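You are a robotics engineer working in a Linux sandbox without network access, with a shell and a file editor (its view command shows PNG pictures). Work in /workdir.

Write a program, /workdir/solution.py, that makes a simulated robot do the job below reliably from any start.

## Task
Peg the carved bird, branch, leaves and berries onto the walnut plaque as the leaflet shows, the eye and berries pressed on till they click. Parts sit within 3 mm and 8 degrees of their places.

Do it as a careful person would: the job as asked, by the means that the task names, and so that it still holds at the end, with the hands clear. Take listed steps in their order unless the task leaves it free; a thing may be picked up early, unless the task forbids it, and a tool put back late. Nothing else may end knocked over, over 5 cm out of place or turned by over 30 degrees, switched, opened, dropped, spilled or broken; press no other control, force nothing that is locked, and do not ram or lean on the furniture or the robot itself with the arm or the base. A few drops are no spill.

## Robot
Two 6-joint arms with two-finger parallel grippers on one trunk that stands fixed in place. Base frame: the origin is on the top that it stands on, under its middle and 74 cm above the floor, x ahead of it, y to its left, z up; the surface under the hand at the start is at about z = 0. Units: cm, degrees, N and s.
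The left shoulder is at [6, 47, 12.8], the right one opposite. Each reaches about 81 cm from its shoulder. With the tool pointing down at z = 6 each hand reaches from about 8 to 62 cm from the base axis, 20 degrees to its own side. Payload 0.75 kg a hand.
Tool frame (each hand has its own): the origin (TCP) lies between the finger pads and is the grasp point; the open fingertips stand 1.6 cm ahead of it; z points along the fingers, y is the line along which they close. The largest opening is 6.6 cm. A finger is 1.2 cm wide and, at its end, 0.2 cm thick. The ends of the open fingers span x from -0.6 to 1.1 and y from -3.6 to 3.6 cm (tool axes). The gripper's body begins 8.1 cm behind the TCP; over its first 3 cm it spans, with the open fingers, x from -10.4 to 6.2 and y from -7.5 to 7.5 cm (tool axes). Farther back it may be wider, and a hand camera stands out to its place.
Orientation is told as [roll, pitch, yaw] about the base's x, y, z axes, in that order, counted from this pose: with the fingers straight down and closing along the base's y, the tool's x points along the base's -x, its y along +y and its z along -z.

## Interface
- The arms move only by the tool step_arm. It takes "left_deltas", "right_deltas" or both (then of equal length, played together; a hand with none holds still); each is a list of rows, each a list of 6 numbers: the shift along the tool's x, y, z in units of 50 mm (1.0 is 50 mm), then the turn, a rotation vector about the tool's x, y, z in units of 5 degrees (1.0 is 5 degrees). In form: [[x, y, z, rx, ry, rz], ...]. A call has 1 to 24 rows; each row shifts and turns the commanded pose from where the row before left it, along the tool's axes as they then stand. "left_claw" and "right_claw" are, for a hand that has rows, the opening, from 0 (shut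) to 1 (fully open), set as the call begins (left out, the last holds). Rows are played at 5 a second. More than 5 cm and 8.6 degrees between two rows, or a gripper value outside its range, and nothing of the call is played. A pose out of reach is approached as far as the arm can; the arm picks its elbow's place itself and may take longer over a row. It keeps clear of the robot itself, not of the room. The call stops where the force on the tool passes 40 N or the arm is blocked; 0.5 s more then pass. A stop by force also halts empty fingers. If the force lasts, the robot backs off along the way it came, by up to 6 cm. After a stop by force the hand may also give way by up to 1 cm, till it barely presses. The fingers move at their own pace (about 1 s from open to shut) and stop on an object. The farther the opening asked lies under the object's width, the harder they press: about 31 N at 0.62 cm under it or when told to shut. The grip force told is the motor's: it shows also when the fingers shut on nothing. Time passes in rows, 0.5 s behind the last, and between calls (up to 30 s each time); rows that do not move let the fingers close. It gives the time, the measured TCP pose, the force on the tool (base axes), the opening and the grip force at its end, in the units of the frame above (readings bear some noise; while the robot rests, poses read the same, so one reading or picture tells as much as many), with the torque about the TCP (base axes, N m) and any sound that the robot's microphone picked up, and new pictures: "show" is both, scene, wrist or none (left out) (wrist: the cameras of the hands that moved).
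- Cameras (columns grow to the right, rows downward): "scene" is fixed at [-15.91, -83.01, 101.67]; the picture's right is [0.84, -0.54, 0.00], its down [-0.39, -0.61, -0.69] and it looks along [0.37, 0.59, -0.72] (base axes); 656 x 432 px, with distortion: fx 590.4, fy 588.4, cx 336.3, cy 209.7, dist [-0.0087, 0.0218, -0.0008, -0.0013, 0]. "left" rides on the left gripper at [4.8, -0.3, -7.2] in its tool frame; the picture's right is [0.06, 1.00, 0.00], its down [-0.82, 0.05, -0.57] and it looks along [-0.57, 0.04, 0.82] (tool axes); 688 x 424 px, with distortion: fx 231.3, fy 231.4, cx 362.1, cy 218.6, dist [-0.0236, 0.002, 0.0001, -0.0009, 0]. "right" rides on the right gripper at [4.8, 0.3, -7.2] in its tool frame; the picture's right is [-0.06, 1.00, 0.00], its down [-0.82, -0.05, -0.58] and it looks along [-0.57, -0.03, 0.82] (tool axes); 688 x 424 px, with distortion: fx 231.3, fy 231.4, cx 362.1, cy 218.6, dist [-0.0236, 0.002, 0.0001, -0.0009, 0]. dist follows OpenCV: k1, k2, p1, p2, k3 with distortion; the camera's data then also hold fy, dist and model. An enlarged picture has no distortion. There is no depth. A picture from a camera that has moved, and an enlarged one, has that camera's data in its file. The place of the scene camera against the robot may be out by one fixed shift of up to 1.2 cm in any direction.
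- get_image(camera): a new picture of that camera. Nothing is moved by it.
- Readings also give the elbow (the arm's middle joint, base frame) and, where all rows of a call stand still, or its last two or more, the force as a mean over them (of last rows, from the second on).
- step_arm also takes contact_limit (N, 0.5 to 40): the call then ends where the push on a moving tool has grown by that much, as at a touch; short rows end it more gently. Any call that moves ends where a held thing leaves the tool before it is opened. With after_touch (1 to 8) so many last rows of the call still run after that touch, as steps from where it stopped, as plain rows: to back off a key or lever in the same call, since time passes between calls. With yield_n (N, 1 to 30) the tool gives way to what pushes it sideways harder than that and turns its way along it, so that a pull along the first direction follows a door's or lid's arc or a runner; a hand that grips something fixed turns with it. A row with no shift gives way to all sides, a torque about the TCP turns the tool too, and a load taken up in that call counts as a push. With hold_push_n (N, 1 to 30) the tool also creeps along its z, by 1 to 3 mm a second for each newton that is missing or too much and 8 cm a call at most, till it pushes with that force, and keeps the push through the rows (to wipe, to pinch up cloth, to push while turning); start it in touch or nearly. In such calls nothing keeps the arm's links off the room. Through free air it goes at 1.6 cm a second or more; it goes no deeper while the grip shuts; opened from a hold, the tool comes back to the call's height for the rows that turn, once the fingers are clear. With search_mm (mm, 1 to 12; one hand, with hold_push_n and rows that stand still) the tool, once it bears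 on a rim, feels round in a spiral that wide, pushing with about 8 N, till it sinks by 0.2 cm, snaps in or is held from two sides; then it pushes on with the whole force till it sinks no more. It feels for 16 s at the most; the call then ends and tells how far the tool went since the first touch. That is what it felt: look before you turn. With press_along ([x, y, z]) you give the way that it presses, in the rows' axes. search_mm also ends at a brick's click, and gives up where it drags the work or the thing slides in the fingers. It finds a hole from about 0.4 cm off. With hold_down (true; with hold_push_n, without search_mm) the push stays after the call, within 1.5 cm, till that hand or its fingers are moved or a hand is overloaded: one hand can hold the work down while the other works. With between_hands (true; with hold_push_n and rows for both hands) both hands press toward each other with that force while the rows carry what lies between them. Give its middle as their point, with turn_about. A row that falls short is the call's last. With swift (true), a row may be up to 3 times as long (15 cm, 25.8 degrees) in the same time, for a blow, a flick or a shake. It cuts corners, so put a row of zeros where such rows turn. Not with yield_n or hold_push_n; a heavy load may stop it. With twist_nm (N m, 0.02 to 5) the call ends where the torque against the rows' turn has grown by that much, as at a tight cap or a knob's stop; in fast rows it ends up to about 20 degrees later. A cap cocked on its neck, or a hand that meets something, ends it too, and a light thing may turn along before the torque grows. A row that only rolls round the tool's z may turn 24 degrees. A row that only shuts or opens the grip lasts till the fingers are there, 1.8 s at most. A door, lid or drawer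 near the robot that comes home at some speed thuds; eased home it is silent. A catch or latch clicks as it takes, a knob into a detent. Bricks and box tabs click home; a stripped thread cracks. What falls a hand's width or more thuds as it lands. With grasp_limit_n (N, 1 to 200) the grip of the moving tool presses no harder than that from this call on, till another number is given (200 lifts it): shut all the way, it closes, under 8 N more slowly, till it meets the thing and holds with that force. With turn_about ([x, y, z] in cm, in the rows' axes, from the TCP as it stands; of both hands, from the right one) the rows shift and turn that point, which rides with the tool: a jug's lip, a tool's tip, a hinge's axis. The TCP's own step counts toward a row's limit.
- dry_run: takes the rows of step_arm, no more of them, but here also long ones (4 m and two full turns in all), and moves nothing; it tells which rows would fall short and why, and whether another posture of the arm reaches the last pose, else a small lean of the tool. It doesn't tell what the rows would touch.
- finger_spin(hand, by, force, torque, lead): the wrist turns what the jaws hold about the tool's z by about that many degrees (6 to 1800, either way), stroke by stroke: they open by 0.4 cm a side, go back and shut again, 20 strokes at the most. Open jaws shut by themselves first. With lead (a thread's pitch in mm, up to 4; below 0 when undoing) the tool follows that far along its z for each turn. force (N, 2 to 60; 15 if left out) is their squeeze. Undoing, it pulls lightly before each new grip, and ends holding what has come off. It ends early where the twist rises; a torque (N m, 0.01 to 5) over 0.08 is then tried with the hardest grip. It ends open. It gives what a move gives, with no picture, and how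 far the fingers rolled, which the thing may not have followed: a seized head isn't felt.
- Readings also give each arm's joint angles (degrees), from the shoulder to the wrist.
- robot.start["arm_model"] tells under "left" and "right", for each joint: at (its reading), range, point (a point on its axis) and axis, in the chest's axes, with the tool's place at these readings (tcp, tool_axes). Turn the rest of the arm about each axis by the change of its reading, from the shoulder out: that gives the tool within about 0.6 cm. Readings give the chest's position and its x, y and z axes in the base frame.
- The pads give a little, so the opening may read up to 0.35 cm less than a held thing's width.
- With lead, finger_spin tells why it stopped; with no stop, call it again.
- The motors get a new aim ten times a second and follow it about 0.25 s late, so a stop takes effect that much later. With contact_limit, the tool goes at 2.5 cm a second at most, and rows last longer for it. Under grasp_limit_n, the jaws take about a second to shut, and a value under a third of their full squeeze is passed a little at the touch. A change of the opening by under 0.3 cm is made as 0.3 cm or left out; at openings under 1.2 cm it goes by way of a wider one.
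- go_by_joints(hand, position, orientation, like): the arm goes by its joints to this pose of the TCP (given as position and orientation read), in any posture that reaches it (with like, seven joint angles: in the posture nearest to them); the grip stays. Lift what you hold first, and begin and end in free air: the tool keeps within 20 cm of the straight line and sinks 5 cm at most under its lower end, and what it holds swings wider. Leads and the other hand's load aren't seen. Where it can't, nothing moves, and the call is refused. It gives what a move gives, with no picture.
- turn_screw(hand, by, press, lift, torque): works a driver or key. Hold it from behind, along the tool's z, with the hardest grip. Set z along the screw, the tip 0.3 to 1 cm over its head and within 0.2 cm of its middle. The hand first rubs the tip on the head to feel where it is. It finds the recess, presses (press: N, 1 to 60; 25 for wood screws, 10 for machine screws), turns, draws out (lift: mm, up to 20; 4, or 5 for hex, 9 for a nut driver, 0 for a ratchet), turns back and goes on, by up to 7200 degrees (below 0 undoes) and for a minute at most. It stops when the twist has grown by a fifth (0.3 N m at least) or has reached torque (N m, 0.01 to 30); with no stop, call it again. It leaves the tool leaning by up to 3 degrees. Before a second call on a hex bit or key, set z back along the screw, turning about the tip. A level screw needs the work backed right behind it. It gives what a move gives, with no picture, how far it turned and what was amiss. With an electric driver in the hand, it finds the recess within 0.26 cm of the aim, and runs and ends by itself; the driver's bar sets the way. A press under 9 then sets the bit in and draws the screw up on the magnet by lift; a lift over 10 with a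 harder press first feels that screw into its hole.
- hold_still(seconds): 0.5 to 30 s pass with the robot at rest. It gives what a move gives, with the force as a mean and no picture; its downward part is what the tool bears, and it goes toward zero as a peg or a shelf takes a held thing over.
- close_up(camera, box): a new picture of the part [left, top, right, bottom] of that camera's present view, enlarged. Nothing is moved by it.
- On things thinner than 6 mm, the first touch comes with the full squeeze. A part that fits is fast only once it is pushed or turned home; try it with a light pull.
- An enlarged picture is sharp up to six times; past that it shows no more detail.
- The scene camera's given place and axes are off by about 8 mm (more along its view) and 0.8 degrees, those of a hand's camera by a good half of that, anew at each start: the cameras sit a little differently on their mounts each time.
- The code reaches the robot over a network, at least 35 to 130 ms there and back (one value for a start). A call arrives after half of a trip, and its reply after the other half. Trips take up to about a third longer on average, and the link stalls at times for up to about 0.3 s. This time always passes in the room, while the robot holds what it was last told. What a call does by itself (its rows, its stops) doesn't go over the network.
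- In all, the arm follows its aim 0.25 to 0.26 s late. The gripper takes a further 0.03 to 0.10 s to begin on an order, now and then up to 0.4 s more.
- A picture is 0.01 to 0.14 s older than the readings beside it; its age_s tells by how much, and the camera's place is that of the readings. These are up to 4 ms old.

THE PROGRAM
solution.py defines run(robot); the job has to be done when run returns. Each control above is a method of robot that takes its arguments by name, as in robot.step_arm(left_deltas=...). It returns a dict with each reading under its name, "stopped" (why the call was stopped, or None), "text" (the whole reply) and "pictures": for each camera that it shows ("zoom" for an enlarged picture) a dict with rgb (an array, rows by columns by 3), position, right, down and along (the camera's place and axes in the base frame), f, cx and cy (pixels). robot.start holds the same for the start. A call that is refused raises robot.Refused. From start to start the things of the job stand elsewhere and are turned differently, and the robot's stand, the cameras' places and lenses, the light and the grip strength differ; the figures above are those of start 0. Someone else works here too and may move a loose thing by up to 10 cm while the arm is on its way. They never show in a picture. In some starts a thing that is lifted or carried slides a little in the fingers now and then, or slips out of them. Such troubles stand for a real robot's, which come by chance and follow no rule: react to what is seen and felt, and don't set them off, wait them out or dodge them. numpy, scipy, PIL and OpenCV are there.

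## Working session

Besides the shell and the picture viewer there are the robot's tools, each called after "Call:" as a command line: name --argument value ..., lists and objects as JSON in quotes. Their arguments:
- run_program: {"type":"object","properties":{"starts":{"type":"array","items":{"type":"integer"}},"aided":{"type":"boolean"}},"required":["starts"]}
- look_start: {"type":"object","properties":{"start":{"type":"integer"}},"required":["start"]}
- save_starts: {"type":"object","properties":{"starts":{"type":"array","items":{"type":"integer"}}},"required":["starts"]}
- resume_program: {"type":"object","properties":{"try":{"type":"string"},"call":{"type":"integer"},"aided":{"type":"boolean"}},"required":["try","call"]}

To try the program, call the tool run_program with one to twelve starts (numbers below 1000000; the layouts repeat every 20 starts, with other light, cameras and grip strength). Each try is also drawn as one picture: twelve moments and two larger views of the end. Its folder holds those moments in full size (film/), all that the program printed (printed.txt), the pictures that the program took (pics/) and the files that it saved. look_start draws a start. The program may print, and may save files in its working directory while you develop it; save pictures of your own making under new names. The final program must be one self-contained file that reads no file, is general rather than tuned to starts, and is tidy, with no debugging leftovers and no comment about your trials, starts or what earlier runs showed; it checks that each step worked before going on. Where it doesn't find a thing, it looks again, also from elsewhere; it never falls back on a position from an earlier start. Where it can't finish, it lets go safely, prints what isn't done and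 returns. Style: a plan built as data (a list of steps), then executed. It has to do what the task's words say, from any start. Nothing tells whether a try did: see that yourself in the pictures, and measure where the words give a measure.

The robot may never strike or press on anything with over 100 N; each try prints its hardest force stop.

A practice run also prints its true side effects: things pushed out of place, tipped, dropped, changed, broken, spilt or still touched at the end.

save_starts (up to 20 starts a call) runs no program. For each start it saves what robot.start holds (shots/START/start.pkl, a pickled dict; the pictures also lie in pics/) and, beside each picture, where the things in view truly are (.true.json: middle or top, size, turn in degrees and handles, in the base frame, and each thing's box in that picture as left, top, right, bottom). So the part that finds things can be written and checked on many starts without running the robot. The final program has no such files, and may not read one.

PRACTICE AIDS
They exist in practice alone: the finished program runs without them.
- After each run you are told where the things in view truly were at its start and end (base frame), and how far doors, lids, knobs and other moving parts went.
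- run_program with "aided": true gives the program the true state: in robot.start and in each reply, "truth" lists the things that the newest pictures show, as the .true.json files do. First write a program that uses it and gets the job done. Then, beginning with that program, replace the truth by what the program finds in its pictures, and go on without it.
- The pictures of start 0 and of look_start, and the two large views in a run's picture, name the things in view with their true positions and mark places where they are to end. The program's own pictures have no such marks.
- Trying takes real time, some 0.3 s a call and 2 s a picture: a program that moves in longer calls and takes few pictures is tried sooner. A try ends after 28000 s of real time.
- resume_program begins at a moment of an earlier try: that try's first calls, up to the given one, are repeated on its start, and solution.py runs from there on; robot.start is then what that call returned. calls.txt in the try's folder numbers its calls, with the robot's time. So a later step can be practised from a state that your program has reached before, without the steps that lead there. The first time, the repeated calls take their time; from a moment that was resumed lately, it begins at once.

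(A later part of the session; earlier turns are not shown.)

Call:
run_program --starts '[99,101,102,103,104,105,106,107,108]'

```text
start 99: the program ran to its end; ended at 968 s after 844 calls; force stops 0; side effects: none; picture: runs/048_start99/film.png
truly, at the start (base frame, cm): carved branch middle [49.2, 0.0, 2.0], turned 80.0 degrees; carved bird body middle [26.4, 19.2, 2.4], turned 91.0 degrees; carved tail middle [19.2, 33.1, 1.6], turned 101.0 degrees; carved wing middle [42.3, 30.0, 1.9], turned -78.0 degrees; carved leaf middle [27.8, -21.3, 2.0], turned -26.0 degrees; carved leaf middle [18.0, -6.0, 0.8], turned 141.0 degrees; carved leaf middle [31.2, -29.5, 2.0], turned -70.0 degrees; carved leaf middle [38.1, -18.2, 2.0], turned 143.0 degrees; eye bead middle [44.7, 12.9, 1.7], turned -155.0 degrees; wooden berry middle [45.0, -15.5, 2.0], turned 71.0 degrees; wooden berry middle [51.9, -34.3, 2.0], turned -167.0 degrees; wooden berry middle [37.7, -26.9, 2.0], turned 87.0 degrees; walnut plaque middle [32.7, 0.0, 2.6], turned -90.0 degrees; bird plaque project board middle [36.2, 0.0, 1.0], turned -90.0 degrees; duster middle [28.5, -44.2, 1.9], its own corners [[37.2, -44.5, 0.1], [25.9, -50.6, 0.1], [28.7, -39.4, 0.1], [34.9, -42.9, 3.6]], 17% lying open; leaflet middle [64.0, -0.2, 13.3], turned -91.0 degrees
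truly, at the end (base frame, cm): carved branch middle [28.9, 5.5, 3.8], turned -89.0 degrees; carved bird body middle [35.6, 1.0, 4.2], turned -89.0 degrees; carved tail middle [28.4, -2.3, 3.8], turned -89.0 degrees; carved wing middle [34.1, -0.2, 5.3], turned -90.0 degrees; carved leaf middle [38.3, -6.1, 3.8], turned -40.0 degrees; carved leaf middle [33.9, -9.4, 3.8], turned -79.0 degrees; carved leaf middle [27.8, -9.2, 3.8], turned -124.0 degrees; carved leaf middle [37.7, 8.5, 3.8], turned 40.0 degrees; carved leaf middle [32.7, 8.1, 3.8], turned 70.0 degrees; eye bead middle [39.0, 1.9, 5.1], turned 116.0 degrees; wooden berry middle [25.9, 5.0, 3.8], turned 102.0 degrees; wooden berry middle [30.6, -5.3, 3.8], turned 86.0 degrees; wooden berry middle [34.0, -4.6, 3.8], turned -155.0 degrees; duster middle [28.5, -44.2, 1.9], its own corners [[37.2, -44.5, 0.1], [25.9, -50.6, 0.1], [28.7, -39.4, 0.1], [34.9, -42.9, 3.6]], 17% lying open; walnut plaque middle [32.8, 0.1, 2.6], turned -89.0 degrees; bird plaque project board middle [36.2, 0.0, 1.0], turned -90.0 degrees
All parts are on the plaque.

start 101: the program ran to its end; ended at 807 s after 755 calls; force stops 0; side effects: none; picture: runs/048_start101/film.png
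truly, at the start (base frame, cm): carved branch middle [49.1, 5.8, 2.0], turned 74.0 degrees; carved bird body middle [18.9, 21.7, 2.1], turned -76.0 degrees; carved tail middle [29.1, 37.1, 1.4], turned -112.0 degrees; carved wing middle [36.5, 33.1, 1.9], turned 22.0 degrees; carved leaf middle [20.5, -21.4, 2.0], turned 156.0 degrees; carved leaf middle [16.4, -29.8, 0.8], turned -53.0 degrees; carved leaf middle [17.2, -12.3, 0.8], turned 163.0 degrees; carved leaf middle [30.6, -27.5, 2.0], turned -5.0 degrees; carved leaf middle [47.2, -11.7, 2.0], turned 100.0 degrees; eye bead middle [40.6, 18.3, 1.7], turned -22.0 degrees; wooden berry middle [42.6, -16.4, 2.0], turned 37.0 degrees; wooden berry middle [41.4, -25.6, 2.0], turned 25.0 degrees; wooden berry middle [37.9, -29.9, 2.0], turned 108.0 degrees; walnut plaque middle [32.7, 0.0, 2.6], turned -90.0 degrees; bird plaque project board middle [36.2, 0.0, 1.0], turned -90.0 degrees; leaflet middle [63.5, 0.0, 13.3], turned -90.0 degrees
truly, at the end (base frame, cm): carved branch middle [28.9, 5.5, 3.8], turned -89.0 degrees; carved bird body middle [35.6, 1.0, 4.2], turned -89.0 degrees; carved tail middle [28.3, -2.3, 3.8], turned -89.0 degrees; carved wing middle [34.2, -0.3, 5.3], turned -90.0 degrees; carved leaf middle [27.9, -9.2, 3.8], turned -124.0 degrees; carved leaf middle [33.9, -9.4, 3.8], turned -79.0 degrees; carved leaf middle [38.3, -6.1, 3.8], turned -40.0 degrees; carved leaf middle [32.7, 8.1, 3.8], turned 71.0 degrees; carved leaf middle [37.7, 8.6, 3.8], turned 41.0 degrees; eye bead middle [39.1, 1.9, 5.1], turned -109.0 degrees; wooden berry middle [25.9, 5.0, 3.8], turned -110.0 degrees; wooden berry middle [34.0, -4.6, 3.8], turned 148.0 degrees; wooden berry middle [30.6,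 -5.4, 3.8], turned 1.0 degrees; duster middle [28.5, -44.2, 1.9], its own corners [[37.2, -44.5, 0.1], [25.9, -50.6, 0.1], [28.7, -39.4, 0.1], [35.0, -42.8, 3.6]], 17% lying open; walnut plaque middle [32.7, 0.1, 2.6], turned -89.0 degrees; bird plaque project board middle [36.2, 0.0, 1.0], turned -90.0 degrees
All parts are on the plaque.

start 102: the program ran to its end; ended at 871 s after 770 calls; force stops 0; side effects: none; picture: runs/048_start102/film.png
truly, at the start (base frame, cm): carved branch middle [49.3, 17.9, 2.0], turned 76.0 degrees; carved bird body middle [14.8, 5.6, 1.2], turned 94.0 degrees; carved tail middle [25.9, 29.4, 2.0], turned -44.0 degrees; carved wing middle [51.1, 28.4, 1.9], turned 67.0 degrees; carved leaf middle [15.8, -16.6, 0.8], turned 129.0 degrees; carved leaf middle [25.1, -22.9, 2.0], turned 105.0 degrees; carved leaf middle [16.5, -6.0, 0.8], turned -72.0 degrees; carved leaf middle [26.7, -30.3, 2.0], turned -85.0 degrees; carved leaf middle [49.2, -6.8, 2.0], turned 8.0 degrees; eye bead middle [39.6, 15.7, 1.7], turned -104.0 degrees; wooden berry middle [50.7, -17.2, 2.0], turned -101.0 degrees; wooden berry middle [41.6, -29.5, 2.0], turned -164.0 degrees; wooden berry middle [48.0, -31.2, 2.0], turned -54.0 degrees; walnut plaque middle [32.7, 0.0, 2.6], turned -90.0 degrees; bird plaque project board middle [36.2, 0.0, 1.0], turned -90.0 degrees; leaflet middle [63.5, 0.0, 13.3], turned -90.0 degrees
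truly, at the end (base frame, cm): carved branch middle [28.7, 5.4, 3.8], turned -90.0 degrees; carved bird body middle [35.4, 0.8, 4.2], turned -89.0 degrees; carved tail middle [28.2, -2.4, 3.8], turned -90.0 degrees; carved wing middle [34.0, -0.4, 5.3], turned -90.0 degrees; carved leaf middle [33.7, -9.5, 3.8], turned -80.0 degrees; carved leaf middle [38.0, -6.3, 3.8], turned -40.0 degrees; carved leaf middle [27.6, -9.3, 3.8], turned -125.0 degrees; carved leaf middle [37.6, 8.4, 3.8], turned 40.0 degrees; carved leaf middle [32.6, 8.0, 3.8], turned 70.0 degrees; eye bead middle [38.9, 1.7, 5.1], turned 135.0 degrees; wooden berry middle [30.4, -5.5, 3.8], turned 2.0 degrees; wooden berry middle [25.8, 4.9, 3.8], turned 44.0 degrees; wooden berry middle [33.8, -4.8, 3.8], turned 24.0 degrees; duster middle [28.5, -44.2, 1.9], its own corners [[37.2, -44.5, 0.1], [25.9, -50.6, 0.1], [28.7, -39.4, 0.1], [35.0, -42.8, 3.6]], 17% lying open; walnut plaque middle [32.6, -0.1, 2.6], turned -90.0 degrees; bird plaque project board middle [36.2, 0.0, 1.0], turned -90.0 degrees
Setback with the leaf 5: the arm was stopped (stopped in row 1 (right hand): the held thing left the tool; the commanded pose is now the measured one).
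All parts are on the plaque.

start 103: the program ran to its end; ended at 897 s after 826 calls; force stops 1, the hardest at 40 N; side effects: none; picture: runs/048_start103/film.png
truly, at the start (base frame, cm): carved branch middle [47.3, -1.5, 2.0], turned -110.0 degrees; carved bird body middle [16.0, 19.7, 1.8], turned 101.0 degrees; carved tail middle [20.7, 31.5, 2.0], turned 124.0 degrees; carved wing middle [47.9, 26.5, 1.9], turned 162.0 degrees; carved leaf middle [17.5, -8.0, 0.8], turned 64.0 degrees; carved leaf middle [16.6, -20.9, 0.8], turned -66.0 degrees; carved leaf middle [26.1, -17.2, 2.0], turned -85.0 degrees; carved leaf middle [17.2, -26.8, 0.8], turned -169.0 degrees; carved leaf middle [38.8, -20.3, 2.0], turned 43.0 degrees; eye bead middle [51.1, 13.7, 1.7], turned 39.0 degrees; wooden berry middle [43.5, -15.4, 2.0], turned -32.0 degrees; wooden berry middle [37.5, -26.0, 2.0], turned -139.0 degrees; wooden berry middle [38.5, -30.2, 2.0], turned -112.0 degrees; walnut plaque middle [32.7, 0.0, 2.6], turned -90.0 degrees; bird plaque project board middle [36.2, 0.0, 1.0], turned -90.0 degrees; leaflet middle [64.0, 3.2, 13.3], turned -91.0 degrees
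truly, at the end (base frame, cm): carved branch middle [28.8, 5.5, 3.8], turned -89.0 degrees; carved bird body middle [35.5, 0.9, 4.2], turned -89.0 degrees; carved tail middle [28.2, -2.4, 3.8], turned -89.0 degrees; carved wing middle [34.0, -0.4, 5.3], turned -89.0 degrees; carved leaf middle [33.7, -9.4, 3.8], turned -80.0 degrees; carved leaf middle [27.7, -9.3, 3.8], turned -125.0 degrees; carved leaf middle [32.6, 8.1, 3.8], turned 70.0 degrees; carved leaf middle [38.2, -6.2, 3.8], turned -39.0 degrees; carved leaf middle [37.6, 8.5, 3.8], turned 40.0 degrees; eye bead middle [38.9, 1.8, 5.1], turned -68.0 degrees; wooden berry middle [25.8, 4.9, 3.8], turned -76.0 degrees; wooden berry middle [33.9, -4.7, 3.8], turned -25.0 degrees; wooden berry middle [30.5, -5.4, 3.8], turned 158.0 degrees; duster middle [28.5, -44.2, 1.9], its own corners [[37.2, -44.5, 0.1], [25.9, -50.6, 0.1], [28.7, -39.4, 0.1], [35.0, -42.8, 3.6]], 17% lying open; walnut plaque middle [32.7, 0.0, 2.6], turned -89.0 degrees; bird plaque project board middle [36.2, 0.0, 1.0], turned -90.0 degrees
All parts are on the plaque.

start 104: the program ran to its end; ended at 707 s after 662 calls; force stops 0; side effects: none; picture: runs/048_start104/film.png
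truly, at the start (base frame, cm): carved branch middle [47.4, 1.1, 2.0], turned -98.0 degrees; carved bird body middle [16.1, 16.6, 1.2], turned 140.0 degrees; carved tail middle [20.7, 29.3, 2.0], turned -72.0 degrees; carved wing middle [48.2, 25.0, 1.9], turned 45.0 degrees; carved leaf middle [21.9, -16.5, 2.0], turned -169.0 degrees; carved leaf middle [18.8, -7.7, 1.5], turned 13.0 degrees; carved leaf middle [29.2, -20.9, 2.0], turned 155.0 degrees; carved leaf middle [22.9, -30.5, 2.0], turned -59.0 degrees; carved leaf middle [46.5, -12.5, 2.0], turned -31.0 degrees; eye bead middle [42.0, 17.4, 1.7], turned -170.0 degrees; wooden berry middle [35.7, -21.1, 2.0], turned -1.0 degrees; wooden berry middle [41.6, -28.6, 2.0], turned -157.0 degrees; wooden berry middle [33.2, -27.3, 2.0], turned -58.0 degrees; walnut plaque middle [32.7, 0.0, 2.6], turned -90.0 degrees; bird plaque project board middle [36.2, 0.0, 1.0], turned -90.0 degrees; leaflet middle [64.2, -1.3, 13.3], turned -90.0 degrees
truly, at the end (base frame, cm): carved branch middle [28.8, 5.4, 3.8], turned -90.0 degrees; carved bird body middle [35.5, 0.8, 4.2], turned -90.0 degrees; carved tail middle [28.2, -2.4, 3.8], turned -91.0 degrees; carved wing middle [34.1, -0.4, 5.3], turned -91.0 degrees; carved leaf middle [33.7, -9.5, 3.8], turned -80.0 degrees; carved leaf middle [27.7, -9.4, 3.8], turned -125.0 degrees; carved leaf middle [38.1, -6.3, 3.8], turned -40.0 degrees; carved leaf middle [32.7, 8.0, 3.8], turned 70.0 degrees; carved leaf middle [37.7, 8.4, 3.8], turned 41.0 degrees; eye bead middle [39.0, 1.6, 5.1], turned 98.0 degrees; wooden berry middle [25.9, 4.9, 3.8], turned 15.0 degrees; wooden berry middle [30.5, -5.5, 3.8], turned -111.0 degrees; wooden berry middle [33.9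, -4.8, 3.8], turned 57.0 degrees; duster middle [28.5, -44.2, 1.9], its own corners [[37.2, -44.5, 0.1], [25.9, -50.6, 0.1], [28.7, -39.4, 0.1], [35.0, -42.8, 3.6]], 17% lying open; yellow plug middle [11.5, -65.3, 0.7], turned -90.0 degrees; walnut plaque middle [32.7, -0.1, 2.6], turned -90.0 degrees
All parts are on the plaque.

start 105: the program ran to its end; ended at 951 s after 816 calls; force stops 0; side effects: none; picture: runs/048_start105/film.png
truly, at the start (base frame, cm): carved branch middle [49.1, -0.3, 2.0], turned 88.0 degrees; carved bird body middle [18.7, 19.3, 1.9], turned -9.0 degrees; carved tail middle [28.1, 27.1, 2.0], turned 126.0 degrees; carved wing middle [41.4, 32.1, 1.9], turned -92.0 degrees; carved leaf middle [25.0, -29.0, 2.0], turned -71.0 degrees; carved leaf middle [31.0, -17.4, 2.0], turned -56.0 degrees; carved leaf middle [18.6, -6.7, 0.8], turned -96.0 degrees; carved leaf middle [16.5, -30.6, 0.8], turned -64.0 degrees; carved leaf middle [37.8, -15.7, 2.0], turned 175.0 degrees; eye bead middle [43.3, 15.8, 1.7], turned 81.0 degrees; wooden berry middle [50.2, -16.8, 2.0], turned -52.0 degrees; wooden berry middle [36.5, -27.1, 2.0], turned 16.0 degrees; wooden berry middle [33.1, -32.9, 2.0], turned -79.0 degrees; walnut plaque middle [32.7, 0.0, 2.6], turned -90.0 degrees; bird plaque project board middle [36.2, 0.0, 1.0], turned -90.0 degrees; leaflet middle [63.5, 0.0, 13.3], turned -90.0 degrees
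truly, at the end (base frame, cm): carved branch middle [28.9, 5.6, 3.8], turned -90.0 degrees; carved bird body middle [35.6, 1.0, 4.2], turned -90.0 degrees; carved tail middle [28.4, -2.3, 3.8], turned -90.0 degrees; carved wing middle [34.2, -0.2, 5.3], turned -90.0 degrees; carved leaf middle [32.8, 8.2, 3.8], turned 70.0 degrees; carved leaf middle [37.8, 8.5, 3.8], turned 40.0 degrees; carved leaf middle [27.8, -9.1, 3.8], turned -125.0 degrees; carved leaf middle [33.8, -9.3, 3.8], turned -80.0 degrees; carved leaf middle [38.2, -6.1, 3.8], turned -41.0 degrees; eye bead middle [39.1, 1.8, 5.1], turned 5.0 degrees; wooden berry middle [26.0, 5.1, 3.8], turned 11.0 degrees; wooden berry middle [34.0, -4.6, 3.8], turned 141.0 degrees; wooden berry middle [30.6, -5.3, 3.8], turned 160.0 degrees; duster middle [28.5, -44.2, 1.9], its own corners [[37.2, -44.5, 0.1], [25.9, -50.6, 0.1], [28.7, -39.4, 0.1], [34.9, -42.9, 3.6]], 17% lying open; walnut plaque middle [32.8, 0.1, 2.6], turned -90.0 degrees; bird plaque project board middle [36.2, 0.0, 1.0], turned -90.0 degrees
All parts are on the plaque.

start 106: the program ran to its end; ended at 776 s after 733 calls; force stops 0; side effects: none; picture: runs/048_start106/film.png
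truly, at the start (base frame, cm): carved branch middle [47.5, 3.2, 2.0], turned -104.0 degrees; carved bird body middle [26.3, 19.8, 2.4], turned 165.0 degrees; carved tail middle [31.4, 31.2, 2.0], turned 177.0 degrees; carved wing middle [45.3, 25.6, 1.9], turned -168.0 degrees; carved leaf middle [16.1, -32.4, 0.8], turned 177.0 degrees; carved leaf middle [28.9, -31.4, 2.0], turned -98.0 degrees; carved leaf middle [18.7, -16.4, 1.5], turned -15.0 degrees; carved leaf middle [17.3, -26.8, 0.8], turned -99.0 degrees; carved leaf middle [48.9, -6.2, 2.0], turned -155.0 degrees; eye bead middle [37.5, 21.3, 1.7], turned 175.0 degrees; wooden berry middle [47.0, -11.4, 2.0], turned -103.0 degrees; wooden berry middle [48.3, -23.4, 2.0], turned -117.0 degrees; wooden berry middle [39.4, -25.1, 2.0], turned 54.0 degrees; walnut plaque middle [32.7, 0.0, 2.6], turned -90.0 degrees; bird plaque project board middle [36.2, 0.0, 1.0], turned -90.0 degrees; leaflet middle [63.5, 0.0, 13.3], turned -90.0 degrees
truly, at the end (base frame, cm): carved branch middle [28.8, 5.5, 3.8], turned -90.0 degrees; carved bird body middle [35.6, 0.9, 4.2], turned -90.0 degrees; carved tail middle [28.3, -2.3, 3.8], turned -89.0 degrees; carved wing middle [34.1, -0.3, 5.3], turned -90.0 degrees; carved leaf middle [33.8, -9.4, 3.8], turned -80.0 degrees; carved leaf middle [37.7, 8.5, 3.8], turned 41.0 degrees; carved leaf middle [27.8, -9.2, 3.8], turned -125.0 degrees; carved leaf middle [38.2, -6.2, 3.8], turned -40.0 degrees; carved leaf middle [32.7, 8.1, 3.8], turned 70.0 degrees; eye bead middle [39.0, 1.8, 5.1], turned 88.0 degrees; wooden berry middle [30.6, -5.4, 3.8], turned -60.0 degrees; wooden berry middle [34.0, -4.6, 3.8], turned -57.0 degrees; wooden berry middle [25.9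, 5.0, 3.8], turned 69.0 degrees; duster middle [28.5, -44.2, 1.9], its own corners [[37.2, -44.5, 0.1], [25.9, -50.6, 0.1], [28.7, -39.4, 0.1], [34.9, -42.8, 3.6]], 17% lying open; walnut plaque middle [32.7, 0.0, 2.6], turned -90.0 degrees; bird plaque project board middle [36.2, 0.0, 1.0], turned -90.0 degrees
All parts are on the plaque.

start 107: the program ran to its end; ended at 860 s after 780 calls; force stops 0; side effects: none; picture: runs/048_start107/film.png
truly, at the start (base frame, cm): carved branch middle [48.1, 3.6, 2.0], turned -120.0 degrees; carved bird body middle [15.7, 3.5, 1.7], turned -149.0 degrees; carved tail middle [25.8, 33.6, 2.0], turned 4.0 degrees; carved wing middle [37.6, 25.7, 1.9], turned 8.0 degrees; carved leaf middle [15.0, -28.8, 0.8], turned 132.0 degrees; carved leaf middle [23.0, -29.7, 2.0], turned -121.0 degrees; carved leaf middle [28.8, -22.1, 2.0], turned -27.0 degrees; carved leaf middle [20.9, -17.1, 2.0], turned 132.0 degrees; carved leaf middle [37.7, -20.5, 2.0], turned -85.0 degrees; eye bead middle [50.7, 17.3, 1.7], turned -13.0 degrees; wooden berry middle [48.1, -15.7, 2.0], turned 151.0 degrees; wooden berry middle [56.6, -27.2, 0.8], turned -68.0 degrees; wooden berry middle [50.3, -34.9, 2.0], turned -172.0 degrees; walnut plaque middle [32.7, 0.0, 2.6], turned -90.0 degrees; bird plaque project board middle [36.2, 0.0, 1.0], turned -90.0 degrees; leaflet middle [63.5, 0.0, 13.3], turned -90.0 degrees
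truly, at the end (base frame, cm): carved branch middle [28.8, 5.4, 3.8], turned -90.0 degrees; carved bird body middle [35.5, 0.8, 4.2], turned -89.0 degrees; carved tail middle [28.2, -2.4, 3.8], turned -90.0 degrees; carved wing middle [34.0, -0.4, 5.3], turned -89.0 degrees; carved leaf middle [33.6, -9.5, 3.8], turned -79.0 degrees; carved leaf middle [37.7, 8.4, 3.8], turned 40.0 degrees; carved leaf middle [32.7, 7.9, 3.8], turned 70.0 degrees; carved leaf middle [27.6, -9.3, 3.8], turned -125.0 degrees; carved leaf middle [38.0, -6.3, 3.8], turned -40.0 degrees; eye bead middle [38.9, 1.7, 5.1], turned -115.0 degrees; wooden berry middle [25.8, 4.9, 3.8], turned -87.0 degrees; wooden berry middle [33.8, -4.8, 3.8], turned -137.0 degrees; wooden berry middle [30.4, -5.5, 3.8], turned -119.0 degrees; duster middle [28.5, -44.2, 1.9], its own corners [[37.2, -44.5, 0.1], [25.9, -50.6, 0.1], [28.7, -39.4, 0.1], [34.9, -42.8, 3.7]], 17% lying open; walnut plaque middle [32.6, -0.1, 2.6], turned -90.0 degrees; bird plaque project board middle [36.2, 0.0, 1.0], turned -90.0 degrees
All parts are on the plaque.

start 108: the program ran to its end; ended at 1189 s after 1053 calls; force stops 0; side effects: none; picture: runs/048_start108/film.png
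truly, at the start (base frame, cm): carved branch middle [48.9, -3.3, 2.0], turned -82.0 degrees; carved bird body middle [22.2, 22.8, 2.4], turned -17.0 degrees; carved tail middle [30.1, 37.0, 1.7], turned -20.0 degrees; carved wing middle [42.1, 35.4, 1.9], turned -152.0 degrees; carved leaf middle [15.4, -28.8, 0.8], turned -64.0 degrees; carved leaf middle [25.5, -32.2, 2.0], turned 13.0 degrees; carved leaf middle [22.9, -18.0, 2.0], turned -155.0 degrees; carved leaf middle [17.2, -7.9, 0.8], turned 112.0 degrees; carved leaf middle [34.4, -17.0, 2.0], turned -85.0 degrees; eye bead middle [44.8, 19.6, 1.7], turned -90.0 degrees; wooden berry middle [42.7, -19.8, 2.0], turned -135.0 degrees; wooden berry middle [54.1, -32.0, 0.8], turned -91.0 degrees; wooden berry middle [32.8, -26.3, 2.0], turned 155.0 degrees; walnut plaque middle [32.7, 0.0, 2.6], turned -90.0 degrees; bird plaque project board middle [36.2, 0.0, 1.0], turned -90.0 degrees; leaflet middle [63.6, -5.8, 13.3], turned -90.0 degrees
truly, at the end (base frame, cm): carved branch middle [29.0, 5.6, 3.8], turned -90.0 degrees; carved bird body middle [35.7, 1.0, 4.2], turned -90.0 degrees; carved tail middle [28.3, -2.2, 3.8], turned -90.0 degrees; carved wing middle [34.2, -0.2, 5.3], turned -92.0 degrees; carved leaf middle [27.7, -9.1, 3.8], turned -125.0 degrees; carved leaf middle [32.8, 8.1, 3.8], turned 70.0 degrees; carved leaf middle [33.7, -9.3, 3.8], turned -80.0 degrees; carved leaf middle [38.2, -6.2, 3.8], turned -40.0 degrees; carved leaf middle [37.8, 8.5, 3.8], turned 40.0 degrees; eye bead middle [39.1, 1.8, 5.1], turned -163.0 degrees; wooden berry middle [26.0, 5.1, 3.8], turned 69.0 degrees; wooden berry middle [30.6, -5.3, 3.8], turned -84.0 degrees; wooden berry middle [34.0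, -4.6, 3.8], turned -83.0 degrees; duster middle [28.5, -44.2, 1.9], its own corners [[37.2, -44.5, 0.1], [25.9, -50.6, 0.1], [28.7, -39.4, 0.1], [34.9, -42.8, 3.6]], 17% lying open; walnut plaque middle [32.8, 0.1, 2.6], turned -90.0 degrees; bird plaque project board middle [36.2, 0.0, 1.0], turned -90.0 degrees
Setback with the branch: the part was not seen clearly from the hand.
Setback with the berry 3: the part does not sit home on its peg.
Setback with the berry 3: the part does not sit home on its peg.
All parts are on the plaque.
```

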